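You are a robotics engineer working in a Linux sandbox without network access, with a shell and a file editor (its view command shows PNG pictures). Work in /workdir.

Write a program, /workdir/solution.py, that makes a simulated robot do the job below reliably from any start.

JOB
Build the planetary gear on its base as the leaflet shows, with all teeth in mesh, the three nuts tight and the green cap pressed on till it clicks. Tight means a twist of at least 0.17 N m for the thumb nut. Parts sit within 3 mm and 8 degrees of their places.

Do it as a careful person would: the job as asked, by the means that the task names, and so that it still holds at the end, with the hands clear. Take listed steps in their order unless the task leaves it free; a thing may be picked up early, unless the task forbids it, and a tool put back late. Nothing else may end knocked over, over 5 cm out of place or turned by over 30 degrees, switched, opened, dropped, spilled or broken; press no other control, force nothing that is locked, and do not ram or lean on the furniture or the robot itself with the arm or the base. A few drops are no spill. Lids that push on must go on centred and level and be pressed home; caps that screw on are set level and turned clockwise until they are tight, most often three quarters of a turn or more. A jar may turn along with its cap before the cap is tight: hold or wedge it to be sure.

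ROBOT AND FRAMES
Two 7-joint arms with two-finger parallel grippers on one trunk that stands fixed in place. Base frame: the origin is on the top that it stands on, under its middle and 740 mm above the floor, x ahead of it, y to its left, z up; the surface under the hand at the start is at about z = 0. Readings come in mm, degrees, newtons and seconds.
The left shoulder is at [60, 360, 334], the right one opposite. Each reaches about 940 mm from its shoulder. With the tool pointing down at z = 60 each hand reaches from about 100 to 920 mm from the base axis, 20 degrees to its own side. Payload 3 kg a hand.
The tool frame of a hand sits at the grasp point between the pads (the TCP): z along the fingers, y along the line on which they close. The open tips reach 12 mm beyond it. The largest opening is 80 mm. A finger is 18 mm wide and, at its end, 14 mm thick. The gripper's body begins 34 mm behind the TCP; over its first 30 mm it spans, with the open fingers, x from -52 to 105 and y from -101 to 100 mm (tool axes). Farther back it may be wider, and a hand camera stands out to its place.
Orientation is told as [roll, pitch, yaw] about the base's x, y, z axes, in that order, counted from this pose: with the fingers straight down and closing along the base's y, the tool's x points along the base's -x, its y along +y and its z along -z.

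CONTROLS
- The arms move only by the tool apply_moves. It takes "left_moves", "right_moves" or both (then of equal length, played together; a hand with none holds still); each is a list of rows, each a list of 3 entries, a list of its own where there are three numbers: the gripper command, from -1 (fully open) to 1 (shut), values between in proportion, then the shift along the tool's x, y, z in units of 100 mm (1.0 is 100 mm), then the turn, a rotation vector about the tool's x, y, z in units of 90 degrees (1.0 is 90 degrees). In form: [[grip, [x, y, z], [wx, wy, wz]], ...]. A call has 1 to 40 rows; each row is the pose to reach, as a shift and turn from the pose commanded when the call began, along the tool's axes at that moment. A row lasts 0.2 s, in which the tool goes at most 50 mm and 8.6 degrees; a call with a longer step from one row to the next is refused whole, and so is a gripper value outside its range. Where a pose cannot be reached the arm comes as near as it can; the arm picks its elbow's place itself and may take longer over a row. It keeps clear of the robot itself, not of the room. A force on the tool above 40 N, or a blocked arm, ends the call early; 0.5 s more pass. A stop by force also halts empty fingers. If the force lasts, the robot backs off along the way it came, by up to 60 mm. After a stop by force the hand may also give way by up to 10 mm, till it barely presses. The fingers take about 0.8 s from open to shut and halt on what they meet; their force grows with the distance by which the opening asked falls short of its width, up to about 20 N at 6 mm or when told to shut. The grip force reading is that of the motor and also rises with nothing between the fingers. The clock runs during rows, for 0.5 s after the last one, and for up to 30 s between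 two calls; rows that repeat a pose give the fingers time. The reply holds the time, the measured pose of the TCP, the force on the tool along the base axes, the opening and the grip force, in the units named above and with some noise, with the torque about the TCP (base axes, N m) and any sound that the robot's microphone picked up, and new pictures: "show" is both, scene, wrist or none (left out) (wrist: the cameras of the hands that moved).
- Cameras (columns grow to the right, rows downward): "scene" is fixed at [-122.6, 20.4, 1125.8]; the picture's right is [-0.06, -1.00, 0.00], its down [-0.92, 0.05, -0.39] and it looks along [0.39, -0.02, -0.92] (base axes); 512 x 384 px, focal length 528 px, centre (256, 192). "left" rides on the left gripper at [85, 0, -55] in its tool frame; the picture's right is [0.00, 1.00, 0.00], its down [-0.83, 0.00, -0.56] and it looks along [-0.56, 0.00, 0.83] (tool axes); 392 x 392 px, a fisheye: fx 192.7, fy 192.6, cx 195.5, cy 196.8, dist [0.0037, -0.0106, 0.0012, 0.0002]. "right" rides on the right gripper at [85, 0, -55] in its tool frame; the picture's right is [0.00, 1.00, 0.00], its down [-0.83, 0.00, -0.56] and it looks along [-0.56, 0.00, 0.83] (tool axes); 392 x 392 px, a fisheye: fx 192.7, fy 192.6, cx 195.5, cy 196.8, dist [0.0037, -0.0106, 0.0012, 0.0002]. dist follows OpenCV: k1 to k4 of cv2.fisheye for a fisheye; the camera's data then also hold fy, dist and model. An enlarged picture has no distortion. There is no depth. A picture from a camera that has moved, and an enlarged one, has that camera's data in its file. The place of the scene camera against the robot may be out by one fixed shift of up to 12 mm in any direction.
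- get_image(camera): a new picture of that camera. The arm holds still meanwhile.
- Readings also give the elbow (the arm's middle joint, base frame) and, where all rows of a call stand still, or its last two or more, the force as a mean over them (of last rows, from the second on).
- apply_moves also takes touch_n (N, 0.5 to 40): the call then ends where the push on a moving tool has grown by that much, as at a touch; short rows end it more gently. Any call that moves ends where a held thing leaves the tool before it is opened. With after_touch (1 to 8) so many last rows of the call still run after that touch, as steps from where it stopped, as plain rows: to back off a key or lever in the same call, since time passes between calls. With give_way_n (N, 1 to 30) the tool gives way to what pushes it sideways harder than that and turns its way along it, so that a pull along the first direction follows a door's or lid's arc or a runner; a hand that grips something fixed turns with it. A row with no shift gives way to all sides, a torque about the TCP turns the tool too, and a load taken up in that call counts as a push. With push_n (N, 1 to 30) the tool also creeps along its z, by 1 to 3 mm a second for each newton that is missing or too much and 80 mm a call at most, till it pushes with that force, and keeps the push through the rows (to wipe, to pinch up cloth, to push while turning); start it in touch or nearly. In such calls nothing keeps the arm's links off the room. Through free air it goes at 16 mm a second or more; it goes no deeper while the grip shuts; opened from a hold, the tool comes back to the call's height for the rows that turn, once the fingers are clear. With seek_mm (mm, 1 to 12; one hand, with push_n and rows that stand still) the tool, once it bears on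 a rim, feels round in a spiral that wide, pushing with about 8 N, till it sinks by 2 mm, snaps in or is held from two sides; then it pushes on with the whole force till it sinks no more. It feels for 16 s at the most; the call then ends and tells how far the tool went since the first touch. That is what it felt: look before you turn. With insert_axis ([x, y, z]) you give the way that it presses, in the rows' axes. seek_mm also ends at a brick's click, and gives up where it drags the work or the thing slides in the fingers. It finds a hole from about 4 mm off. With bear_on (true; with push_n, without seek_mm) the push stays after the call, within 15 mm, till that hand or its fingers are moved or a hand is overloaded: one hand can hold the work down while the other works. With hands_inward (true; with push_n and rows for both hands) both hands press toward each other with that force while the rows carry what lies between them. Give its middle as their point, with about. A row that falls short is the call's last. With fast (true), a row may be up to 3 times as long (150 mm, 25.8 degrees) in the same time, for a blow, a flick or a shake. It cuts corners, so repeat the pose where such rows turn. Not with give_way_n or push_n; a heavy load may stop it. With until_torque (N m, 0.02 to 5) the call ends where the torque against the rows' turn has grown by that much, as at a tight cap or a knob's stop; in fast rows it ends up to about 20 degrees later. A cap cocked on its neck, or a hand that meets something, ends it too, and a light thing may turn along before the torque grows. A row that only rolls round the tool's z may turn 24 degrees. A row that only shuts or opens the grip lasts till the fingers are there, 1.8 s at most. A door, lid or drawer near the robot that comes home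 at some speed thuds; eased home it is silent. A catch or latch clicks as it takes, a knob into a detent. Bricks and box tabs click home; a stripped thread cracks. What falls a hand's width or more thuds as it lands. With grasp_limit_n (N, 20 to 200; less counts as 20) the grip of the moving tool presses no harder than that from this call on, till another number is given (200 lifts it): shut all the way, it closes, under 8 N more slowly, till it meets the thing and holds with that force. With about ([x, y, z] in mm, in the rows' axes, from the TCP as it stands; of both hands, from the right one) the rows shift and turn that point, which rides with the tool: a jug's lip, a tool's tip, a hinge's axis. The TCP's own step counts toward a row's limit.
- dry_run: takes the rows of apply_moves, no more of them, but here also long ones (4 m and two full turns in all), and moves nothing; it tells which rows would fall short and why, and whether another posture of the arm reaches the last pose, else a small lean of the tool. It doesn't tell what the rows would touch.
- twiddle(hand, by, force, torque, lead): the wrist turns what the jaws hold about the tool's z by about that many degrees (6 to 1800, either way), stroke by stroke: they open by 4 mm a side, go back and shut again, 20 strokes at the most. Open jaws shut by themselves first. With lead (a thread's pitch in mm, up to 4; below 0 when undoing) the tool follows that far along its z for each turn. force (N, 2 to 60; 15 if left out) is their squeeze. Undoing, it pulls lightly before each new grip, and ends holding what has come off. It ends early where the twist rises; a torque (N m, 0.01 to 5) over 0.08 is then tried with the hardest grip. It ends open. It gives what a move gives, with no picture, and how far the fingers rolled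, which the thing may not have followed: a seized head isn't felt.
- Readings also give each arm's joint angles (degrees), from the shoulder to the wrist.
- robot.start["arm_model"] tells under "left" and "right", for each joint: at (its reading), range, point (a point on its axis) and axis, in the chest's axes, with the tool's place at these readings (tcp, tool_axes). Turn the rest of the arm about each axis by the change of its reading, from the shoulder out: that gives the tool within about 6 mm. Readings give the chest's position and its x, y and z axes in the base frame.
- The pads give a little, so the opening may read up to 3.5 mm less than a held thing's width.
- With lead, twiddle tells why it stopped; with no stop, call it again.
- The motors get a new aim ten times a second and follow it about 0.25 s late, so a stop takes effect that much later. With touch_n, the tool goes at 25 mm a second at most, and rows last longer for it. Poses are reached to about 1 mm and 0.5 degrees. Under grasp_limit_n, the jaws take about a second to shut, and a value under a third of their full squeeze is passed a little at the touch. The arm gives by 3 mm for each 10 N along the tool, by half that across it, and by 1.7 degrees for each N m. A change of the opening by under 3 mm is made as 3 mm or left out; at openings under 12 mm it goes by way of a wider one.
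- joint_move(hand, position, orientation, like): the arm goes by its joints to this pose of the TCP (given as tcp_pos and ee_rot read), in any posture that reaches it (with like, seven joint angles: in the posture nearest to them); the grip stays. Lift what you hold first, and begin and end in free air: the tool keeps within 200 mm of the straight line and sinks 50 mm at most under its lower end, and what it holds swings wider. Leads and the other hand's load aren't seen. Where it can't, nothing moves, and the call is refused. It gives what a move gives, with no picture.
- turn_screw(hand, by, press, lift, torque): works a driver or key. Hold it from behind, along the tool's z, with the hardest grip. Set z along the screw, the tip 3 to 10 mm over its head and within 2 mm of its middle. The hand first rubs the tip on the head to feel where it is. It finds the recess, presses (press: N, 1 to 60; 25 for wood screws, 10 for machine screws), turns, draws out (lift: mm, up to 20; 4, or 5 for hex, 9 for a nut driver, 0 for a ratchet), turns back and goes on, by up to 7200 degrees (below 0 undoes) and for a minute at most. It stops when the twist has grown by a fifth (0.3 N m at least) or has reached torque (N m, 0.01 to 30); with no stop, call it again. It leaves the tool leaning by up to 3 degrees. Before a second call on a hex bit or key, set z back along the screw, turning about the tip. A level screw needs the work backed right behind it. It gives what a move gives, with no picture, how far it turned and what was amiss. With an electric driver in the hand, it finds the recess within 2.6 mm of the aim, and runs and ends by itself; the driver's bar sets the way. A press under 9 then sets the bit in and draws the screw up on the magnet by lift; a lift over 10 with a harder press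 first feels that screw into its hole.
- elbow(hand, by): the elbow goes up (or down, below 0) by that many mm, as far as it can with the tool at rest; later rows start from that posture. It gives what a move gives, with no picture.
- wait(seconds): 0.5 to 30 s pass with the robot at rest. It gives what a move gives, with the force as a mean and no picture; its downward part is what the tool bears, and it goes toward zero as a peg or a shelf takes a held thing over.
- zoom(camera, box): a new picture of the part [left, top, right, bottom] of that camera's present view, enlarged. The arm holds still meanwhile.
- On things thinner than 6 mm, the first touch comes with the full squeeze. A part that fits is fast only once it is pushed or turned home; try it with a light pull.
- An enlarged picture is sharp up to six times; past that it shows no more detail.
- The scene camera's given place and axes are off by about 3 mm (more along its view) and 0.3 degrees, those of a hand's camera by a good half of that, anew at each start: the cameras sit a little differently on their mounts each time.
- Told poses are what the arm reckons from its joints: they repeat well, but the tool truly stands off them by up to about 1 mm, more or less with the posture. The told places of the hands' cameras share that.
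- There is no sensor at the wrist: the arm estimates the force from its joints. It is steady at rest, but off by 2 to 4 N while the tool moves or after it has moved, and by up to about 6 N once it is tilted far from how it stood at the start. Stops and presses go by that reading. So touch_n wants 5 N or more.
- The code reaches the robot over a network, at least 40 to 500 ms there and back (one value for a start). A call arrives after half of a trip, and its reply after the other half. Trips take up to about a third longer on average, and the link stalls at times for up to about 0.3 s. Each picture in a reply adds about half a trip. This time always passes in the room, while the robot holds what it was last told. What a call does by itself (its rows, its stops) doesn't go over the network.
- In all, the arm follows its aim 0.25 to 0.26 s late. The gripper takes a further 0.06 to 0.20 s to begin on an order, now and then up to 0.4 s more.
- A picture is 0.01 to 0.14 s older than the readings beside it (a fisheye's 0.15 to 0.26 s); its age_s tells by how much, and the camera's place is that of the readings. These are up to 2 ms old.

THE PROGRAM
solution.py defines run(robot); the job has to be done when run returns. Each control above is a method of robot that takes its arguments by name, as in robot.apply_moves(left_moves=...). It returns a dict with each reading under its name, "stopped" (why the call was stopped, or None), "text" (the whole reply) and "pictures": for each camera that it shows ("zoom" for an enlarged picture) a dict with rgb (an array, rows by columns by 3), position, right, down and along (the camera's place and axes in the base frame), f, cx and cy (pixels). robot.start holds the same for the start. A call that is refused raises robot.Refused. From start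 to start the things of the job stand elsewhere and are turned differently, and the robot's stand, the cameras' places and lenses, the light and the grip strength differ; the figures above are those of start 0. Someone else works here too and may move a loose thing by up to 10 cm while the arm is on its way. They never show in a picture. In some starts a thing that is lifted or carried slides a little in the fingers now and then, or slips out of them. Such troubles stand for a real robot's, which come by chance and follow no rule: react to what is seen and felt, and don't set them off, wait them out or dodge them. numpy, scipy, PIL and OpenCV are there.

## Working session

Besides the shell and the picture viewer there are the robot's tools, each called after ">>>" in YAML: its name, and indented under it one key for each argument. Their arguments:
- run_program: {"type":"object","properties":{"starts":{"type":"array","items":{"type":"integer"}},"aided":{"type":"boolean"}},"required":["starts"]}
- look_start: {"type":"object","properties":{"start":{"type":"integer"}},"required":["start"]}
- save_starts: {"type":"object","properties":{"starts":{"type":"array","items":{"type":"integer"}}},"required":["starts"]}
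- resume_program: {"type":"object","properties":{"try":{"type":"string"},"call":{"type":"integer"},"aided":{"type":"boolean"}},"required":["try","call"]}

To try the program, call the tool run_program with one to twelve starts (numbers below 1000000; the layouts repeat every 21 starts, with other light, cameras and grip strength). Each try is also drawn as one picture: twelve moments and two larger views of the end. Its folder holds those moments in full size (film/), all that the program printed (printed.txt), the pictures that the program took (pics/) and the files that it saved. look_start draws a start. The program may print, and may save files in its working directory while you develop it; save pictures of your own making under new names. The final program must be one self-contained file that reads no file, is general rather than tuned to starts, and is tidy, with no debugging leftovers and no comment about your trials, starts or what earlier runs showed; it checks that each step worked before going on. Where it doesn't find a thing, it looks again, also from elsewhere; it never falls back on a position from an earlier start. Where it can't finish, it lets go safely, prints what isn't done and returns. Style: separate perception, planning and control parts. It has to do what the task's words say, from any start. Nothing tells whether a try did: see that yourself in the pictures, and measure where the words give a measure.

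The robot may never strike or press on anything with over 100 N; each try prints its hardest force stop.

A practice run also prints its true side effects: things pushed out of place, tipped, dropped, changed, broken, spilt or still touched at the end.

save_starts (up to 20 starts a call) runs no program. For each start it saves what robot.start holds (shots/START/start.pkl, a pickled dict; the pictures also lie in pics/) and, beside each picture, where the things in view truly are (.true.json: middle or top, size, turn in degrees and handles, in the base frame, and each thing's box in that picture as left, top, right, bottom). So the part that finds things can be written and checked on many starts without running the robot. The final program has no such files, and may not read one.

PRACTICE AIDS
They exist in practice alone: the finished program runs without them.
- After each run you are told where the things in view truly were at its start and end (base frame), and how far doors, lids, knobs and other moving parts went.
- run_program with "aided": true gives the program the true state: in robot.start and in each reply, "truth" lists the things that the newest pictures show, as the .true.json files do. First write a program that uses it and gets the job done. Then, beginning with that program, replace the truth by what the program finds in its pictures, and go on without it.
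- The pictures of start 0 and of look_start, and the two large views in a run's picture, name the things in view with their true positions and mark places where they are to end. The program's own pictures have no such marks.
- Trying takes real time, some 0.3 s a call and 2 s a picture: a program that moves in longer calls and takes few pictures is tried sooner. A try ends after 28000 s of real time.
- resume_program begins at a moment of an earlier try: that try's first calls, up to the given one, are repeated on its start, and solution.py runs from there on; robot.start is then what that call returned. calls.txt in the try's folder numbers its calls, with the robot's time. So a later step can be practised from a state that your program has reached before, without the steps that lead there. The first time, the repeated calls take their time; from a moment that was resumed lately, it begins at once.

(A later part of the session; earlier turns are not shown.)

```bash
cd /workdir/dev; cat p4*.py
```

```text
# =============================================================================
# Planning: the gear
# =============================================================================

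class Slot:
    """A part's place in the gear, in the base's frame.
    entry: height above its seat at which the part first meets others; on: the slots that centre it;
    meshes: (slot, ratio) pairs that tell how far it must turn when those are turned; ring: a planet's ring."""

    def __init__(self, name, kind, height, entry, yaw=0.0, offset=(0, 0, 0), on=(), meshes=(), ring=None):
        self.name, self.kind, self.entry, self.on, self.meshes, self.ring = name, kind, entry, on, meshes, ring
        self.pose = Pose.upright(offset, yaw).raised(height)


def leaflet_steps():
    """The leaflet's steps; each is a list of slots that may be filled in any order."""
    steps, sun = [[Slot("bush", "bush", PLATE_TOP, 14.0)]], None
    for stage, level in ((1, PLATE_TOP), (2, PLATE_TOP + STAGE_HEIGHT)):
        below = [sun] if sun else []
        carrier = Slot(f"carrier {stage}", "carrier", level + 9, 5.0, 60, on=below, meshes=[(s, 1) for s in below])
        ring = Slot(f"ring {stage}", "ring", level, POST_TOP - level)
        planets = [Slot(f"planet {stage}{letter}", "planet", level + 14.5, 16.5, angle + 15, polar(PIN_CIRCLE, angle),
                        on=[carrier], ring=ring) for letter, angle in zip("abc", (60, 180, 300))]
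        sun = Slot(f"sun {stage}", "sun", level + 14, TOOTH_HEIGHT, on=[carrier],
                   meshes=[(carrier, 2)] + [(planet, -1 / 3) for planet in planets])
        steps += [[carrier], [ring], planets, [sun]]
    bridge = Slot("bridge", "bridge", 62.0, POST_TOP - 62.0)
    nuts = [Slot(f"nut {letter}", "nut", 77.0, POST_TOP - 77.0, offset=polar(POST_CIRCLE, angle))
            for letter, angle in zip("abc", (0, 120, 240))]
    wheel = Slot("wheel", "wheel", 71.0, 6.0, 30, on=[sun, bridge], meshes=[(sun, 1)])
    return steps + [[bridge], nuts, [wheel], [Slot("cap", "cap", 93.7, 5.3, on=[wheel])]]


class Table:
    """What is known of the things on the table."""

    BACKLASH = {"sun": 2.0}
    ON_POSTS = ("bush", "ring", "bridge")

    def __init__(self, shoulders):
        self.columns = [Body(COLUMN, Pose.upright(p * [1, 1, 0])) for p in [*shoulders, np.zeros(3)]]
        self.base = self.leaflet = None
        self.loose, self.built = [], {}
        self.felt = []    # stand-ins for things that were felt where none had been seen

    def things(self, but=None):
        """All that the hands must keep off."""
        known = [self.base, self.leaflet, *self.loose, *self.felt, *self.built.values()]
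        return [body for body in known if body is not None and body is not but]

    def near(self, place, but=None):
        """The things that may hide, or bear, a part at that place."""
        return [body for body in self.things(but) if body is not self.leaflet
                and norm((body.pose.p - place)[:2]) < 170 + body.shape.radius]

    def missing(self):
        """How many parts of each kind are neither built in nor known to lie about."""
        known = [part.kind for part in [*self.loose, *self.built.values()]]
        return {kind: count - known.count(kind) for kind, count in COUNT.items()}

    def turn_of(self, slot):
        """How far the slot's part is turned from where the leaflet has it."""
        return wrap(self.built[slot].pose.yaw - self.base.pose.yaw - slot.pose.yaw, PERIOD.get(slot.kind, 1e-9))

    def goal(self, slot):
        """Where the slot's part must go, given how the parts that it sits on and meshes with really lie."""
        pose = self.base.pose @ slot.pose
        position = np.mean([self.built[on].pose.p + about_z(self.turn_of(on)) @ (pose.p - (self.base.pose @ on.pose).p)
                            for on in slot.on] or [pose.p], axis=0)
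        turn = sum(ratio * self.turn_of(other) for other, ratio in slot.meshes)
        backlash = self.BACKLASH.get(slot.kind, 0.0)
        return Pose.upright(position, pose.yaw + turn - np.clip(turn, -backlash, backlash))

    def meshed(self, slot, slack):
        """Where a planet meshes with its ring, with that much slack, as nearly as its carrier can be drawn there."""
        ring = Pose.upright(self.built[slot.ring].pose.p, self.base.pose.yaw + self.turn_of(slot.ring))
        pin, floats = self.goal(slot).p - ring.p, bool(slot.on[0].on)
        radius, play = norm(pin[:2]), 4.0 if floats else 0.7
        place = polar(np.clip(PIN_CIRCLE - slack, radius - play, radius + play), bearing(slot.pose.p))
        return ring @ Pose.upright(place, slot.pose.yaw).raised(pin[2])

    def axis(self):
        """A point on the axis that the rings give the gear."""
        return np.mean([part.pose.p for part in self.built.values() if part.kind == "ring"] or [self.base.pose.p], axis=0)

    def level(self, stand=None):
        """Sets the gear upright, with its parts at their known heights. With stand, it is put there
        for a new look, and the parts that the base's posts hold are drawn toward their places."""
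        fitted = self.base.pose
        self.base.pose = stand or Pose.upright([*fitted.apply([0, 0, 40])[:2], fitted.p[2]], fitted.yaw)
        for slot, part in self.built.items():
            local = fitted.inverse() @ part.pose
            offset = (local.p - slot.pose.p) * [1, 1, 0] * (0.5 if stand and slot.kind in self.ON_POSTS else 1.0)
            part.pose = self.base.pose @ Pose.upright(slot.pose.p + offset, local.yaw)


# =============================================================================
# Planning: grips and routes
# =============================================================================

ROUND_GRIPS = {    # width, height of the finger tips above the part's foot
    "bush": (28.0, 2.2), "planet": (18.0, 12.3), "sun": (24.0, 12.0), "nut": (24.5, 5.0), "wheel": (51.8, 17.5),
    "cap": (21.6, 7.5)}
RIMS = {    # width, and height of its middle, of a round part's widest section
    "bush": (28.0, 4.5), "planet": (40.5, 5.0), "sun": (40.5, 5.0), "nut": (24.5, 8.6), "wheel": (51.8, 22.0),
    "cap": (21.6, 10.3)}
WIDE_ROOM, NARROW_ROOM = 15.0, 7.0    # how much wider than a part the fingers open
LEAST_LEAN, MOST_LEAN = -24, 57       # near the table; the camera rises as the hand leans


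class Grip:
    """The tool's pose in a part's frame, and the width of what the fingers hold.
    tips: their height above place; by_corner: leaning pads hold the part near their lowest corner."""

    def __init__(self, place, yaw, width, tips, lean=0.0, by_corner=False):
        turn = about_z(yaw) @ rotation([0, lean, 0]) @ DOWN
        corner = 9.0 * np.clip(lean / 40, -1, 1) * by_corner
        rise = (9.0 - abs(corner)) * math.sin(math.radians(abs(lean))) * by_corner
        self.pose = Pose(turn, place + (tips + rise) * UPRIGHT - turn @ [-corner, 0, TIP])
        self.width, self.lean, self.aside = width, lean, 0.0

    def opening(self, room):
        return min(80.0, self.width + room)

    def off_centre(self, aside):
        """The same grip, begun that far to one side: the closing fingers sweep the part to their middle."""
        grip = copy.copy(self)
        grip.aside = aside
        return grip

    @property
    def start(self):
        return self.pose.shifted(self.aside * self.pose.R[:, 1])


def building_grips(kind):
    """Grips by which a part can be put into the gear."""
    if kind == "carrier":    # across two of its pins
        return [Grip(polar(PIN_CIRCLE / 2, a), a + flip, 70.4, 11.0) for a in (60, 180, 300) for flip in (0, 180)]
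    if kind == "ring":       # by its wall, between the lugs
        return [Grip(polar(59.2, a), a + flip, 13.5, 15.0 - lean / 6, lean)
                for a in range(5, 360, 10) if 20 < a % 120 < 100 for flip in (90, 270) for lean in (0, 10, 20, 30)]
    if kind == "bridge":     # across an arm, near the middle
        return [Grip(polar(34.0, a), a + flip, 16.1, 9.0) for a in (0, 120, 240) for flip in (0, 180)]
    if kind == "sun":        # by two flats of its hexagon
        return [Grip(np.zeros(3), a, 15.0, 20.8) for a in range(30, 360, 60)]
    return [Grip(np.zeros(3), a, *ROUND_GRIPS[kind]) for a in range(0, 360, 10)]


def spare_grips(kind):
    """Grips for a part that lies too near the arm's foot, or the gear, for the others."""
    if kind == "carrier":    # by one pin
        return [Grip(polar(PIN_CIRCLE, a), yaw, 8.0, 9.0, lean)
                for a in (0, 120, 240) for yaw in range(0, 360, 15) for lean in (-15, 0, 15, 30)]
    if kind == "bridge":     # by a lug
        return [Grip(polar(POST_CIRCLE, a), a + flip, 19.0, 4.0, lean, by_corner=True)
                for a in (0, 120, 240) for flip in (0, 180) for lean in (-15, 0, 15, 30)]
    return [Grip(np.zeros(3), yaw, *ROUND_GRIPS[kind], lean, by_corner=True) for yaw in range(0, 360, 10)
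            for lean in (LEAST_LEAN, -12, 12, 20, 28, 36, 44, 51, MOST_LEAN) if kind in ROUND_GRIPS]


def righting_grips(part):
    """Grips across a round part that lies on its side or head, such that a change of lean turns it upward;
    and by its ends, which only serve to take it out of a tight place."""
    if part.kind not in RIMS:
        return []
    width, height = RIMS[part.kind]
    heading = bearing(part.pose.R[:, 2])
    yaws = range(0, 360, 15) if part.pose.tilt > 168 else (heading, heading + 180)
    grips = [Grip(part.pose.apply(height * UPRIGHT), yaw, width, -depth, lean, by_corner=True)
             for yaw in yaws for lean in (LEAST_LEAN, -12, 0, 15, 30, 45) for depth in (5.0, 3.0)]
    grips += [Grip(part.middle + polar(9 * np.sign(lean), yaw), yaw, part.shape.height, -5.0, lean, by_corner=True)
              for yaw in (heading + 90, heading - 90) for lean in (LEAST_LEAN, -12, 0, 15, 30)
              if abs(part.pose.tilt - 90) < 15]
    for grip in grips:
        grip.pose = part.pose.inverse() @ grip.pose
    return grips


def righting_lean(in_tool, most=MOST_LEAN):
    """The hand's lean at which a part that it holds would be most nearly upright."""
    axis = DOWN @ in_tool.R[:, 2]
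    return np.clip(wrap(-math.degrees(math.atan2(axis[0], axis[2])) - 16) + 16, LEAST_LEAN, most)


def spread(points, margin):
    """The points, shifted by margin to each side."""
    return np.vstack([points + polar(margin, angle) for angle in range(0, 360, 45)])


def surface_of(bodies):
    return np.vstack([body.surface for body in bodies] + [np.zeros((0, 3))])


def load_box(part, tool):
    local = tool.inverse().apply(part.surface)
    return np.r_[local[:, 0].min(), local[:, 0].max(), local[:, 1].min(), local[:, 1].max(), local[:, 2].max()]


def lowest(tool, boxes):
    return tool.apply(np.vstack([boxes[:, [i, j, 4]] for i in (0, 1) for j in (2, 3)]))[:, 2].min()


def clearance(tool, boxes, points, upward=1.0):
    """Least gap, up to 30 mm, from the hand's boxes to the points and the table;
    gaps along the tool count upward times."""
    local, reach = tool.R.T @ (points - tool.p).T, np.abs(boxes[:, :4]).max() + 30
    x, y, z = local[:, (abs(local[0]) < reach) & (abs(local[1]) < reach) & (local[2] < boxes[:, 4].max() + 30)]
    gaps = [reduce(np.maximum, (x0 - x, x - x1, y0 - y, y - y1, upward * (z - z1))).min(initial=30.0)
            for x0, x1, y0, y1, z1 in boxes]
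    return float(min(*gaps, upward * lowest(tool, boxes)))


class Reach:
    """Where an arm works well, in polar terms around its shoulder."""

    def __init__(self, shoulder):
        self.shoulder, self.sign = shoulder * [1, 1, 0], np.sign(shoulder[1])

    def split(self, tool):
        """Distance and bearing from the shoulder, height, the wrist's turn, and the tool's lean (3 numbers)."""
        offset, upright = tool.p - self.shoulder, Pose(tool.R @ DOWN, tool.p)
        wrist = wrap(upright.yaw - bearing(offset) + 45 * self.sign) - 45 * self.sign
        lean = Rotation.from_matrix(about_z(-upright.yaw) @ upright.R).as_rotvec(degrees=True)
        return np.r_[norm(offset[:2]), bearing(offset), offset[2], wrist, lean]

    def join(self, terms):
        distance, heading, height, wrist = terms[:4]
        return Pose(about_z(heading + wrist) @ rotation(terms[4:]) @ DOWN,
                    self.shoulder + polar(distance, heading) + height * UPRIGHT)

    def strain(self, tool):
        """How awkward the pose is for the arm; infinite where it is out of reach."""
        distance, heading, _, wrist = self.split(tool)[:4]
        outward, sideways, up = about_z(-heading) @ -tool.R[:, 2]
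        inward, aside = math.degrees(math.atan2(outward, up)), math.degrees(math.asin(sideways))
        spare = inward - np.interp(distance, [110, 140, 180, 230, 275, 330, 500], [56, 48, 30, 15, 0, -18, -45])
        stretch = distance + 250 * outward
        off_trunk = np.interp(distance, [500, 660], [80, 73.5]) + self.sign * heading
        roll = -self.sign * wrist
        if up < 0.45 or spare < 0 or stretch > 740 or off_trunk < 0 or abs(aside) > 30 or not -100 < roll < 185:
            return math.inf
        return (max(0.0, 18 - spare) / 5 + max(0.0, stretch - 520) / 50 + max(0.0, 19 - off_trunk) / 5
                + ((roll - 15) / 110) ** 2 + math.hypot(inward, 1.5 * aside) / 8)

    def likes(self, place):
        """Whether the place lies well within the arm's reach."""
        offset = place - self.shoulder
        return 310 < norm(offset[:2]) < 560 and self.sign * bearing(offset) > -65

    def between(self, start, goal, step, turn):
        """Terms of poses from start to goal, round the shoulder, about step (mm) and turn (degrees) apart."""
        first, last = self.split(start), self.split(goal)
        count = max(start.apart(goal)[0] / step, max(abs(last - first)[3], start.apart(goal)[1]) / turn)
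        return np.linspace(first, last, 2 + int(count))

    def raised_clear(self, terms, boxes, points):
        """The terms, raised to a gentle arch on which the boxes keep clear of the points."""
        heights = []
        for row in terms:
            tool = self.join(row)
            tool = tool.raised(max(0.0, 30 - lowest(tool, boxes)))
            while clearance(tool, boxes, points) < 12 and tool.p[2] < 330:
                tool = tool.raised(4.0)
            heights.append(tool.p[2])
        steps = np.abs(np.subtract.outer(np.arange(len(terms)), np.arange(len(terms))))
        heights = (heights - 22.0 * np.maximum(steps - 1, 0)).max(1)
        arch = np.minimum(np.maximum.accumulate(heights), np.maximum.accumulate(heights[::-1])[::-1])
        return np.c_[terms[:, :2], arch, terms[:, 3:]]

    def route(self, start, goal, boxes, points, loaded):
        """Legs from start to goal: up, round the shoulder, and down. A load goes the lowest of a few ways."""
        terms, bows = self.between(start, goal, 20, 8), [0.0]
        if loaded:
            terms[1:-1, 2], bows = terms[:, 2].min(), np.array([0.0, -0.12, 0.12, -0.25]) * start.apart(goal)[0]
        ways = []
        for bow in bows:
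            bowed = terms[:, 0] + bow * np.sin(np.linspace(0, np.pi, len(terms)))
            distances = np.clip(bowed, np.minimum(terms[:, 0], 340), np.maximum(terms[:, 0], 540))
            way = self.raised_clear(np.c_[distances, terms[:, 1:]], boxes, points)
            ways.append((way[:, 2].mean() + abs(bow) / 50, [self.join(row) for row in way]))
        across = min(ways, key=lambda way: way[0])[1]
        return [[across[0]], across[1:], [goal]]


class Plan:
    """Take part with grip, by the arm on side, and put it at goal: into slot, or else down on the table."""

    def __init__(self, cost, side, part, grip, goal, slot=None):
        self.cost, self.side, self.part, self.grip, self.goal, self.slot = cost, side, part, grip, goal, slot
        self.grasp, self.release = part.pose @ grip.start, goal @ grip.pose


class Planner:
    """Finds ways to fill slots, the easiest first."""

    def __init__(self, table, reaches):
        self.table, self.reaches = table, reaches

    def effort(self, side, tool, opening, points):
        """Cost of having the hand there: the arm's strain, and more the tighter the room is."""
        strain = self.reaches[side].strain(tool)
        if strain == math.inf:
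            return strain
        room = clearance(tool, hand_boxes(opening), points, upward=4.0)
        return strain + 25 / min(room, 20) if room >= 3.0 else math.inf

    def obstacles(self, around, but=None):
        points = surface_of(self.table.things(but) + self.table.columns)
        return points[np.linalg.norm(points[:, :2] - around[:2], axis=1) < 350]

    def approach(self, side, part, grip, points):
        """(cost, opening) of coming down around the part; in a tight place the fingers open less."""
        for extra, room in ((0.0, WIDE_ROOM), (4.0, NARROW_ROOM)):
            opening = grip.opening(room + 2 * abs(grip.aside))
            cost = extra + self.effort(side, part.pose @ grip.start, opening, points)
            if cost < math.inf:
                break
        return cost, opening

    def opening_for(self, plan):
        return self.approach(plan.side, plan.part, plan.grip, self.obstacles(plan.part.pose.p, but=plan.part))[1]

    def pickups(self, side, part, grips, instead=None):
        """The (cost, grip) of those grips by which the part can be taken, the easiest first."""
        points = self.obstacles(part.pose.p, but=instead or part)
        found = [(self.approach(side, part, grip, points)[0], grip) for grip in grips]
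        return sorted((pickup for pickup in found if pickup[0] < math.inf), key=lambda pickup: pickup[0])

    def tight_pickups(self, side, part, grips):
        """The pickups of a part that is only to be moved; where there are few, also those begun off centre."""
        found, points = self.pickups(side, part, grips), self.obstacles(part.pose.p, but=part)
        if len(found) >= 6 or part.kind not in ROUND_GRIPS:
            return found
        low = points[points[:, 2] < part.surface[:, 2].max(), :2]
        sweeps = [grip.off_centre(aside) for grip in grips for aside in (-22, -10, 10, 22)
                  if grip.width + NARROW_ROOM + 2 * abs(aside) <= 80 and abs((part.pose @ grip.pose).R[2, 1]) < 0.1]
        for cost, grip in self.pickups(side, part, sweeps):
            tool = part.pose @ grip.start
            room = np.linalg.norm(low - (part.middle + grip.aside * tool.R[:, 1])[:2], axis=1).min(initial=math.inf)
            if room > part.shape.radius - 1 and self.effort(side, tool, grip.width, points) < math.inf:
                found.append((cost + 4 + abs(grip.aside) / 4, grip))
        return sorted(found, key=lambda pickup: pickup[0])

    def seatings(self, side, slots, grips, but):
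        """For each grip, the (cost, goal, slot) at which the hand can let go of the part."""
        points = self.obstacles(self.table.base.pose.p, but)
        known, found = {}, {grip: [] for grip in grips}
        for slot in slots:
            goal = self.table.goal(slot)
            for turn, grip in itertools.product(range(0, 360, PERIOD.get(slot.kind, 10)), grips):
                turned = goal.turned(turn)
                tool = turned @ grip.pose
                key = (slot, *np.round(np.r_[tool.p, 50 * tool.R[:, 0]], 1))
                if key not in known:
                    known[key] = self.effort(side, tool, grip.opening(NARROW_ROOM), points)
                if known[key] < math.inf:
                    found[grip].append((known[key], turned, slot))
        return found

    def direct(self, slots, parts, sides):
        """Plans that take one of the parts straight to one of the slots."""
        grips, plans = building_grips(slots[0].kind), []
        for side in sides:
            seatings = self.seatings(side, slots, grips, but=parts[0])
            for part in parts:
                for cost, grip in self.pickups(side, part, grips):
                    options = [(more + abs(wrap(goal.yaw - part.pose.yaw)) / 200, goal, slot)
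                               for more, goal, slot in seatings[grip]]
                    for more, goal, slot in sorted(options, key=lambda option: option[0])[:3]:
                        plans.append(Plan(cost + more, side, part, grip, goal, slot))
        return sorted(plans, key=lambda plan: plan.cost)

    def viewpoints(self, side, mount, place):
        """(cost, pose) of the tool's poses from which a camera on that mount looks down at the place, the best first."""
        reach, found = self.reaches[side], []
        points, things = self.obstacles(place), self.table.near(place)
        probes = spread(place + 12 * UPRIGHT, 15)
        distance, heading = reach.split(Pose(DOWN, place))[:2]
        for back, wrist in itertools.product((0, 50, 100), range(-150, 151, 15)):
            tool = reach.join([np.clip(distance - back, 320, 620), heading, 160 + back / 2, wrist, 0, 0, 0])
            eye = (tool @ mount).p
            if reach.strain(tool) < math.inf and clearance(tool, hand_boxes(80), points) > 15:
                hidden = np.mean(np.any([body.hides(probes, eye) for body in things] + [probes[:, 2] < 0], axis=0))
                found.append((reach.strain(tool) + 5 * hidden + back / 25 + norm((eye - place)[:2]) / 60, tool))
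        return sorted(found, key=lambda viewpoint: viewpoint[0])

    def free_spots(self, part):
        """Places on the table with room for the part and the fingers around it, the nearest first."""
        middle = self.table.base.pose.p[1]
        spots = np.array(list(itertools.product(np.arange(200, 580, 20.0), middle + np.arange(-520, 521, 20.0), [0.0])))
        points = surface_of(self.table.things(but=part) + self.table.columns)[::5, :2]
        room = part.shape.radius + 28
        spots = [spot for spot in spots if np.linalg.norm(points - spot[:2], axis=1).min() > room]
        return sorted(spots, key=lambda spot: norm(spot - part.pose.p))

    def relays(self, slots, parts, sides):
        """Plans that set a part down where an arm can take it to one of the slots."""
        grips, plans = building_grips(slots[0].kind), []
        usable = {side: [grip for grip, seats in self.seatings(side, slots, grips, parts[0]).items() if seats]
                  for side in self.reaches}
        for part, side in itertools.product(parts, sides):
            shoulder = self.reaches[side].shoulder
            pickups = self.tight_pickups(side, part, grips + spare_grips(part.kind))[:12]
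            spots = [spot for spot in self.free_spots(part) if pickups and 310 < norm(spot - shoulder) < 640
                     and any(usable[taker] and 320 < norm(spot - reach.shoulder) < 620
                             for taker, reach in self.reaches.items())]
            enough = len(plans) + 20
            for spot in spots[:60]:
                swing = bearing(spot - shoulder) - bearing(part.pose.p - shoulder)
                moved = Part(part.kind, Pose.upright(spot, part.pose.yaw + swing))
                onward = [cost for taker in self.reaches for cost, _ in self.pickups(taker, moved, usable[taker], part)]
                points = self.obstacles(spot, but=part)
                for cost, grip in pickups if onward else ():
                    down = self.effort(side, moved.pose @ grip.pose, grip.opening(NARROW_ROOM), points)
                    if down < math.inf:
                        plans.append(Plan(cost + (down + min(onward)) / 3, side, part, grip, moved.pose))
                if len(plans) >= enough:
                    break
        return sorted(plans, key=lambda plan: plan.cost)

    def layings(self, side, part, in_tool, opening, spots):
        """(cost, pose) of the ways to put a held part down on one of the spots, as nearly upright as the hand can."""
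        reach, found = self.reaches[side], []
        leans = {righting_lean(in_tool, most) for most in (MOST_LEAN, 45, 30)} | {0.0}
        for spot in [spot for spot in spots if reach.likes(spot)][:140:7]:
            points, heading = self.obstacles(spot, but=part), bearing(spot - reach.shoulder)
            for lean, wrist in itertools.product(leans, range(-90, 91, 30)):
                turn = about_z(heading + wrist) @ rotation([0, lean, 0]) @ DOWN @ in_tool.R
                lying = part.shape.surface @ turn.T
                pose = Pose(turn, spot - [*lying.mean(0)[:2], lying[:, 2].min()])
                pose = pose.raised(np.clip(2.5 - lowest(pose @ in_tool.inverse(), hand_boxes(opening)), 0.0, 7.0))
                cost = self.effort(side, pose @ in_tool.inverse(), opening, points)
                cramped = max(0.0, 400 - norm(spot - reach.shoulder)) / 10 * (pose.tilt > 30)
                if cost < math.inf:
                    found.append((cost + cramped + pose.tilt / 2 + norm(spot - part.pose.p) / 100, pose))
        return sorted(found, key=lambda laying: laying[0])

    def rightings(self, slots, parts, sides):
        """Plans that turn a fallen part as far toward upright as one grip can."""
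        def left_over(grip):
            in_tool = grip.pose.inverse()
            return (Pose(rotation([0, righting_lean(in_tool), 0]) @ DOWN, in_tool.p) @ in_tool).tilt

        plans = []
        for part, side in itertools.product([part for part in parts if not part.upright], sides):
            spots = self.free_spots(part)
            pickups = self.tight_pickups(side, part, righting_grips(part))
            for cost, grip in sorted(pickups, key=lambda pickup: pickup[0] + left_over(pickup[1]) / 2)[:6]:
                layings = self.layings(side, part, grip.pose.inverse(), grip.opening(NARROW_ROOM), spots)
                plans += [Plan(cost + more, side, part, grip, pose) for more, pose in layings[:3]]
        return sorted(plans, key=lambda plan: plan.cost)
```

```bash
cd /workdir/dev; cat p5_arm.py; sed -n 1,260p p6_job.py
```

```text
# =============================================================================
# Control
# =============================================================================

class Trouble(Exception):
    """A step did not go as planned."""


def tool_pose(reply, side):
    turn = Rotation.from_euler("xyz", reply[f"{side}_ee_rot"], degrees=True).as_matrix()
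    return Pose(turn @ DOWN, reply[f"{side}_tcp_pos"])


def camera_pose(picture):
    axes = np.array([picture["right"], picture["down"], picture["along"]]).T
    return Pose(Rotation.from_matrix(axes).as_matrix(), picture["position"])


def eased(strides, ramp):
    """Shares of a way that is so many full strides long; the first and last ramp strides are shorter."""
    count = math.ceil(strides) + ramp
    lengths = np.minimum(1.0, np.minimum(np.arange(1, count + 1), np.arange(count, 0, -1)) / (ramp + 1))
    return np.cumsum(lengths) / lengths.sum()


def paced(waypoints, step, turn):
    """Poses along the waypoints, at most step (mm) and turn (degrees) apart, that start and end gently."""
    efforts = [max(np.divide(a.apart(b), (step, turn))) for a, b in zip(waypoints, waypoints[1:])]
    marks = np.r_[0.0, np.cumsum(efforts)]
    if marks[-1] < 0.01:
        return []
    places = np.interp(eased(marks[-1], 2 if step > 8 else 0) * marks[-1], marks, np.arange(len(marks)))
    index = np.minimum(places.astype(int), len(efforts) - 1)
    return [waypoints[i].toward(waypoints[i + 1], place - i) for i, place in zip(index, places)]


class Camera:
    """A hand's camera. Its place on the hand is calibrated on the open finger pads."""

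    def __init__(self, robot, side):
        self.robot, self.side = robot, side
        self.sample = robot.start["pictures"][side]
        told = tool_pose(robot.start, side).inverse() @ camera_pose(self.sample)
        pads = Body(PadOutline(), Pose.upright(np.zeros(3)))
        view = View(self.sample, told)
        search(view, [pads], [], grid(0.7, *5.0 * np.eye(3)), [np.eye(3)], 0.4)
        refine([view], [Freedom([pads], [3, 3, 3, 0, 0, 0], pads.pose)], reaches=(1.0, 0.8, 0.6, 0.6))
        self.mount = told.shifted(-pads.pose.p)

    def view(self, tool, opening, picture=None):
        return View(picture or self.sample, tool @ self.mount, [finger_body(tool, opening)])

    def look(self, tool, opening, points=None):
        """A picture with the tool at that pose, enlarged around the points if given."""
        box = None if points is None else self.box_around(tool, points)
        if box is None:
            picture = self.robot.get_image(camera=self.side)["pictures"][self.side]
        else:
            picture = self.robot.zoom(camera=self.side, box=box)["pictures"]["zoom"]
        return self.view(tool, opening, picture)

    def box_around(self, tool, points):
        """The part of the fisheye picture whose enlargement shows the points; None if they fill too much of it."""
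        view = View(self.sample, tool @ self.mount)
        local = view.pose.inverse().apply(points)
        slopes = local[:, :2] / np.maximum(local[:, 2:], 1.0)
        middle, half = (slopes.min(0) + slopes.max(0)) / 2, max(np.ptp(slopes, axis=0).max() / 2, 0.2)
        if half > 0.85:
            return None
        corners = middle + half * np.array([[-1, -1], [1, -1], [-1, 1], [1, 1]])
        (a, b, c, d) = view.project(view.pose.apply(np.c_[corners, np.ones(4)]))
        box = [max(a[0], c[0]), max(a[1], b[1]), min(b[0], d[0]), min(c[1], d[1])]
        return [int(edge) for edge in np.clip(np.round(box), 0, view.rgb.shape[0])]


class Arm:
    """An arm with its gripper. aim is the pose last commanded, tool the pose last measured,
    and lately the pose of a moment before that."""

    def __init__(self, robot, side):
        self.robot, self.side = robot, side
        self.camera = Camera(robot, side)
        self.model = robot.start["arm_model"][side]
        self.reach = Reach(np.array(robot.start["chest position"]) + self.model["point"][0])
        self.grip, self.heard = -1.0, ""
        self.read(robot.start)
        self.aim = self.lately = self.tool

    def read(self, reply):
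        self.tool, self.opening = tool_pose(reply, self.side), reply[f"{self.side}_opening"]
        self.joints = reply[f"{self.side}_joint angles"]
        self.heard += str(reply.get("heard", ""))
        return reply["stopped"]

    def rows(self, poses):
        rows, turn = [], np.zeros(3)
        for step in (self.aim.inverse() @ pose for pose in poses):
            short = Rotation.from_matrix(step.R).as_rotvec(degrees=True)
            turn = min(short, short - 360 * short / max(norm(short), 1e-9), key=lambda way: norm(way - turn))
            rows.append([self.grip, (step.p / 100).tolist(), (turn / 90).tolist()])
        return {f"{self.side}_moves": rows}

    def play(self, poses, most=160, **options):
        """Goes through the poses, turning by at most so many degrees a call; returns why it was stopped, or None."""
        while poses:
            count = next((n for n, pose in enumerate(poses) if n == 40 or self.aim.apart(pose)[1] > most), len(poses))
            try:
                stopped = self.read(self.robot.apply_moves(**self.rows(poses[:count]), **options))
            except self.robot.Refused as refusal:
                raise Trouble(f"a move was refused: {refusal}") from None
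            passed = [self.aim] * 3 + poses[:count]
            reached = max(2, np.argmin([norm(pose.p - self.tool.p) for pose in passed]))
            self.lately = passed[reached - 2].toward(passed[reached - 1], 0.5)
            self.aim, poses = poses[count - 1], poses[count:]
            if stopped or self.aim.apart(self.tool)[0] > 8:
                self.aim = self.tool
                return stopped or "fell short"
        return None

    def travel(self, legs, step=44.0, turn=7.8, rest=0):
        """Goes along the legs through free air, and then rests for that many rows."""
        poses, start = [], self.aim
        for leg in legs:
            poses += paced([start] + leg, step, turn)
            start = leg[-1]
        stopped = self.play(poses + [start] * rest)
        if stopped:
            raise Trouble(f"the {self.side} arm was stopped: {stopped}")

    def glide(self, goal, step=6.0):
        """A short, slow move through free air; the next move makes up for a part of its error."""
        self.travel([[goal]], step, 3.0)
        self.aim = self.aim.toward(self.tool, 0.4)

    def feel(self, goal, step, force=8.0):
        """Moves toward the goal until the tool meets something; returns whether it did."""
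        start, way = self.aim, goal.p - self.aim.p
        if not self.play(paced([start, goal], step, 2.0), touch_n=force):
            return False
        self.aim = start.toward(goal, (self.tool.p - start.p) @ way / (way @ way))
        return True

    def seek(self, width, force):
        """Feels round in a spiral for the way in."""
        self.play([self.aim] * 2, push_n=force, seek_mm=width)
        self.aim = self.tool

    def press(self, force):
        """Pushes along the tool with that force, and comes away again."""
        self.play([self.aim] * 15, push_n=force)
        self.play(paced([self.aim, self.aim.shifted(-30 * self.aim.R[:, 2])], 10.0, 1.0))
        self.aim = self.tool

    def reaches(self, poses):
        """Whether the arm could go through the poses."""
        way = [self.reach.join(terms) for start, goal in zip([self.aim] + poses, poses)
               for terms in self.reach.between(start, goal, 120, 40)[1:]]
        return "fall short" not in self.robot.dry_run(**self.rows(way))["text"]

    def open_to(self, opening):
        self.grip = 1 - opening / 40
        self.play([self.aim])

    def shut(self):
        self.grip = 1.0
        self.play([self.aim, self.aim])

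    def holds(self, width):
        return width - 4.5 < self.opening < width + 2.5

    def empty(self):
        return self.opening < 2.5

    def look(self, points=None):
        return self.camera.look(self.tool, self.opening, points)

    def twist(self):
        """How far the upper arm has turned away from the plain posture, in which the elbow is up."""
        return abs(self.joints[2])

    def untwist(self):
        """Takes the joints back to the plain posture; the tool, which must be in free air, ends where it is."""
        shoulder = self.reach.split(self.aim)[1] * self.model["axis"][0][2]
        orientation = Rotation.from_matrix(self.aim.R @ DOWN).as_euler("xyz", degrees=True)
        try:
            stopped = self.read(self.robot.joint_move(hand=self.side, position=self.aim.p.tolist(),
                                                      orientation=orientation.tolist(),
                                                      like=[float(shoulder), -20, 0, 145, 0, 55, 0]))
        except self.robot.Refused:
            return
        if stopped or self.aim.apart(self.tool)[0] > 3:
            self.aim = self.tool

    def roll_room(self):
        """How far the wrist can roll the tool back (below 0) and on about its z."""
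        sense = np.sign(np.dot(self.model["axis"][6], self.model["tool_axes"][2]))
        return np.sort(sense * (np.array(self.model["range"][6]) - self.joints[6])) + [14, -14]

    def roll(self, angle, pace=22.0, sink=0.0, **options):
        """Sets the fingers, sinks, and rolls about the tool's z by pace degrees a row; returns why it was stopped."""
        start = self.aim.shifted(sink * self.aim.R[:, 2])
        angles = np.r_[0.0, angle * eased(abs(angle) / pace, 2)]
        return self.play([self.aim] + [start @ Pose.upright(np.zeros(3), angle) for angle in angles], 360, **options)


# =============================================================================
# The job
# =============================================================================

def overlook(x, y, z):
    """A tool pose from which the hand's camera looks down at the table."""
    return Pose(rotation([0, 20, 0]) @ DOWN, [x, y, z])


class Job:
    SIGN = {"left": 1, "right": -1}
    SPARE_TRIES = 10    # for each step of the leaflet
    FIRMLY_HELD = ("bush", "ring", "carrier", "bridge", "wheel")    # these may feel for their way in
    NUDGES = ((0, 0, 0), (0, 0, 0), (-1.1, 0, 0), (1.1, 0, 0), (0, -1.1, 0), (0, 1.1, 0))
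    TURNS = {"planet": (0, 5, -5), "sun": (0, 5, -5), "wheel": (0, 20, -20)}    # tried where edge meets edge
    SHORT = {"planet": 4.5, "sun": 4.5, "nut": 8.5, "cap": 3.3}    # how far above its seat a part counts as in
    NUT_PITCH, NUT_TORQUE = 1.0, 0.17
    NUT_RUN = 6.5 * 360    # a nut is down after six turns

    def __init__(self, robot):
        self.arms = {side: Arm(robot, side) for side in self.SIGN}
        self.table = Table([arm.reach.shoulder for arm in self.arms.values()])
        self.planner = Planner(self.table, {side: arm.reach for side, arm in self.arms.items()})
        self.steps = leaflet_steps()
        self.parked, self.doubts = set(), []
        self.tumbled = set()    # kinds of which a part has fallen or been knocked
        self.mirages = []       # the last few finds that a closer look did not bear out
        self.stand = None       # the base's pose as last seen from above
        self.held = None        # (arm, part, grip, the part's pose in the tool's frame)

    # --- getting about ---

    def go(self, arm, goal):
        """Takes the hand, with what it holds, to the goal on a safe route."""
        boxes, load = hand_boxes(max(arm.opening, 40 * (1 - arm.grip))), None
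        if self.held and self.held[0] is arm:
            _, load, _, in_tool = self.held
            load.pose = arm.aim @ in_tool
            boxes = np.vstack([boxes, load_box(load, arm.aim)])
        self.parked.discard(arm.side)
        arm.travel(arm.reach.route(arm.aim, goal, boxes, surface_of(self.table.things(but=load)), bool(load)), rest=1)

    def rise(self, arm, height):
        if arm.aim.p[2] < height - 5:
            self.go(arm, arm.aim.raised(height - arm.aim.p[2]))

    def park(self, arm):
        if arm.side not in self.parked:
            self.rise(arm, 200)
            self.go(arm, arm.reach.join([400, 45 * self.SIGN[arm.side], 300, 0, 0, 0, 0]))
            if arm.twist() > 15:
                arm.untwist()
            self.parked.add(arm.side)

    def use(self, side):
        """The arm on that side, with the other one out of its way."""
        for arm in self.arms.values():
            if arm.side != side:
                self.park(arm)
        return self.arms[side]

    def arm_for(self, place):
        """The arm that has the place best within reach."""
        def awkwardness(arm):
            distance, heading = arm.reach.split(Pose(DOWN, place))[:2]
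            return abs(distance - 430) + 10 * max(0.0, -self.SIGN[arm.side] * heading - 55) + 60 * (arm.side in self.parked)

        return self.use(min(self.arms.values(), key=awkwardness).side)

    # --- looking for things ---

    def overheads(self):
        """Yields the pictures of the table so far: first one from each hand, then more from other places."""
        pictures = []
        for arm in sorted(self.arms.values(), key=lambda arm: self.SIGN[arm.side] * arm.aim.p[1]):
            arm.grip = -1.0
            self.rise(arm, 200 if self.table.leaflet else 330)
            self.go(arm, overlook(430, 300 * self.SIGN[arm.side], 330))
        pictures += [Overhead(arm.look(), self.table.columns) for arm in self.arms.values()]
        yield pictures
        middle = self.table.base.pose.p[1] if self.table.base else 0.0
        for (x, aside, z), side in itertools.product(((430, 120, 210), (450, 420, 220), (380, 60, 260)), self.SIGN):
            arm = self.use(side)
            self.go(arm, overlook(x, middle + self.SIGN[side] * aside, z))
            pictures.append(Overhead(arm.look(), self.table.columns))
            yield pictures

    def survey(self):
        """Finds the base, the leaflet and all loose parts; looks from more places while some are missing."""
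        def finds(strictness):
            return find_parts(pictures, table.base, table.things(but=table.base), table.missing(), self.mirages, strictness)

        table, earlier = self.table, self.table.loose
        for pictures in self.overheads():
            table.base = table.base or find_base(pictures)
            table.leaflet = table.leaflet or find_leaflet(pictures)
            if table.base and table.leaflet:
                table.loose, table.felt = [part for part in earlier if part.astray], []
                for part in finds(strictness=1.0):
                    same = [old for old in earlier if old.kind == part.kind and norm(old.pose.p - part.pose.p) < 12]
                    part.doubtful = same[0].doubtful if same else part.kind in self.tumbled
                    table.loose.append(part)
                if not any(table.missing().values()):
                    return
        if not (table.base and table.leaflet):
            raise Trouble("the base or the leaflet is not to be seen")
        for part in [Part(kind, table.base.pose) for kind in self.tumbled if table.missing()[kind]]:
            if self.hunt(part, 100.0):
                table.loose.append(part)
        for part in finds(strictness=0.5):
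            part.doubtful = True
            table.loose.append(part)
        self.mirages = [mirage for mirage in self.mirages if not table.missing()[mirage.kind]]

    def two_views(self, part, span):
        """Pictures, from two sides, of all that lies within span of the part."""
        arm, views, taken = self.arm_for(part.middle), [], []
        region = spread(np.array([part.middle, part.middle + min(span, 50) * UPRIGHT]), span + part.shape.radius + 10)
        for _, pose in self.planner.viewpoints(arm.side, arm.camera.mount, part.middle):
            if len(taken) < 2 and all(pose.apart(other)[1] >= 80 for other in taken) and arm.reaches([pose]):
                self.go(arm, pose)
                arm.open_to(80.0)
                taken.append(pose)
                views.append(arm.look(region))
        return views

    def hunt(self, part, span):
        """Finds out where and how a part lies that may have tumbled; returns whether it was found."""
        for reach, least in ((span, 0.35), (6.0, 0.55)):
            views = self.two_views(part, reach)
            if not views or locate_fallen(views, part, self.table.near(part.middle, but=part), reach) < least:
                return False
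        part.doubtful = False
        return True

    def sight(self, arm, plan):
        """Takes a close look at an upright loose part, from as nearly straight above it as there is room for."""
        part, points = plan.part, surface_of(self.table.things() + self.table.columns)
        hover = self.hover(plan)
        for shift in (85, 65, 45, 25) if plan.grip.lean == 0 else ():
            pose = hover.shifted(-shift * hover.R[:, 0]).raised(15)
            if arm.reach.strain(pose) < 8 and clearance(pose, hand_boxes(80), points) > 18 and arm.reaches([pose]):
                hover = pose
                break
        self.go(arm, hover)
        expected = part.pose
        if locate_loose(arm.look(spread(part.surface, 14)), part, self.table.near(part.pose.p, but=part)) < 0.65:
            part.pose, part.doubtful = expected, True
            raise Trouble(f"the {part.kind} does not lie as it did")

    def inspect(self, arm):
        """Looks at the whole gear from above; returns the supports of its parts."""
        table = self.table
        poses = [Pose(about_z(yaw) @ DOWN, table.base.pose.p + polar(45, yaw) + 150 * UPRIGHT) for yaw in range(0, 360, 10)]
        poses.sort(key=lambda pose: arm.reach.strain(pose) + abs(arm.reach.split(pose) - arm.reach.split(arm.aim))[3] / 60)
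        self.go(arm, next((pose for pose in poses[:18:3] if arm.reaches([pose])), poses[0]))
        support = self.follow_gear(arm.look(spread(table.base.pose.p + 35 * UPRIGHT, 88)))
        self.stand = table.base.pose.raised(BASE_FEET - table.base.pose.p[2])
        return support

    def confirm_base(self):
        table = self.table
        if self.inspect(self.arm_for(table.base.pose.p))[table.base] < 0.4:
            table.base = self.stand = None
            raise Trouble("the base is not where it seemed to be")

    def follow_gear(self, view):
        """Brings what is known of the gear up to date with the picture; returns the supports of its parts."""
        table = self.table
        table.level(self.stand)
        around = [part for part in table.near(table.base.pose.p) if part in table.loose]
        support = locate_gear(view, table.base, table.built.values(), around, 2.5 if self.stand else 7.0)
        table.level()
        return support

    def carried(self):
        """The held part, at the place to which the hand has taken it."""
        arm, part, _, in_tool = self.held
        part.pose = arm.tool @ in_tool
        return part

    # --- taking and putting down ---

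    @staticmethod
    def hover(plan):
        return plan.grasp.shifted(-(85 if plan.part.shape.radius > 60 else 50) * plan.grasp.R[:, 2])

    def choose(self, slots, parts, sides, near=None):
        """The easiest plan that the arm can really follow: straight into the gear, or else by way of the table."""
        for find in (self.planner.direct, self.planner.relays, self.planner.rightings):
            plans, refused = find(slots, parts, sides), []
            if near:
                plans.sort(key=lambda plan: plan.cost + near.apart(plan.grasp)[1] / 15)
            for plan in plans:
                if len(refused) == 14:
                    break
                if any(pose.apart(bad)[0] < 20 and pose.apart(bad)[1] < 7 and side == plan.side
                       for side, bad in refused for pose in (plan.grasp, plan.release)):
                    continue
                arm = self.use(plan.side)
                if not arm.reaches([self.hover(plan), plan.grasp, plan.grasp.raised(40)]):
                    refused.append((plan.side, plan.grasp))
                elif not arm.reaches([self.hover(plan), plan.release.raised(60), plan.release]):
                    refused.append((plan.side, plan.release))
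                else:
                    return plan
        return None

    def fetch(self, slots):
        """Picks up a part for one of the slots, first of all one that has fallen; returns the plan for it."""
        kind = slots[0].kind
        parts = [part for part in self.table.loose if part.kind == kind]
        for part in parts:
            supposed = Part(kind, part.pose)
            if part.doubtful and not self.hunt(part, 25.0):
                self.table.loose.remove(part)
                self.mirages = self.mirages[-2:] + [supposed]
                raise Trouble(f"a {kind} is not where it was")
        for arm in self.arms.values():
            if arm.twist() > 45:
                self.park(arm)
        for _ in range(4):
            plan = parts and self.choose(slots, [part for part in parts if part.astray] or parts, self.arms)
            if not plan:
                raise Trouble(f"no {kind} is within reach")
            arm = self.use(plan.side)
            if plan.part.upright:
                arm.grip = 1 - self.planner.opening_for(plan) / 40
                self.sight(arm, plan)
                plan = self.choose(slots, [plan.part], [arm.side], near=arm.aim)
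            if plan:
                self.grasp(arm, plan)
                return plan
        raise Trouble(f"there is no room to grip a {kind}")

    def upset(self, part):
        """Notes that the part may have tumbled."""
        part.doubtful = True
        self.tumbled.add(part.kind)

    def grasp(self, arm, plan):
        part, grip = plan.part, plan.grip
        arm.grip = 1 - self.planner.opening_for(plan) / 40
        above = plan.grasp.shifted(-(part.shape.height + (8 if part.upright else 22)) * plan.grasp.R[:, 2])
        self.go(arm, above.shifted(-10 * above.R[:, 2]))
        arm.glide(above)
        if arm.feel(plan.grasp, 5.0) and arm.tool.apart(plan.grasp)[0] > 1.5:
            self.upset(part)
            raise Trouble(f"the fingers met something above the {part.kind}")
        arm.shut()
        if not arm.holds(grip.width):
            part.doubtful = True
            if not arm.empty():
                self.upset(part)
            raise Trouble(f"the fingers missed the {part.kind}")
        in_tool = arm.tool.inverse() @ part.pose
        self.held = (arm, part, grip, in_tool.shifted([0, grip.pose.inverse().p[1] - in_tool.p[1], 0]))
```

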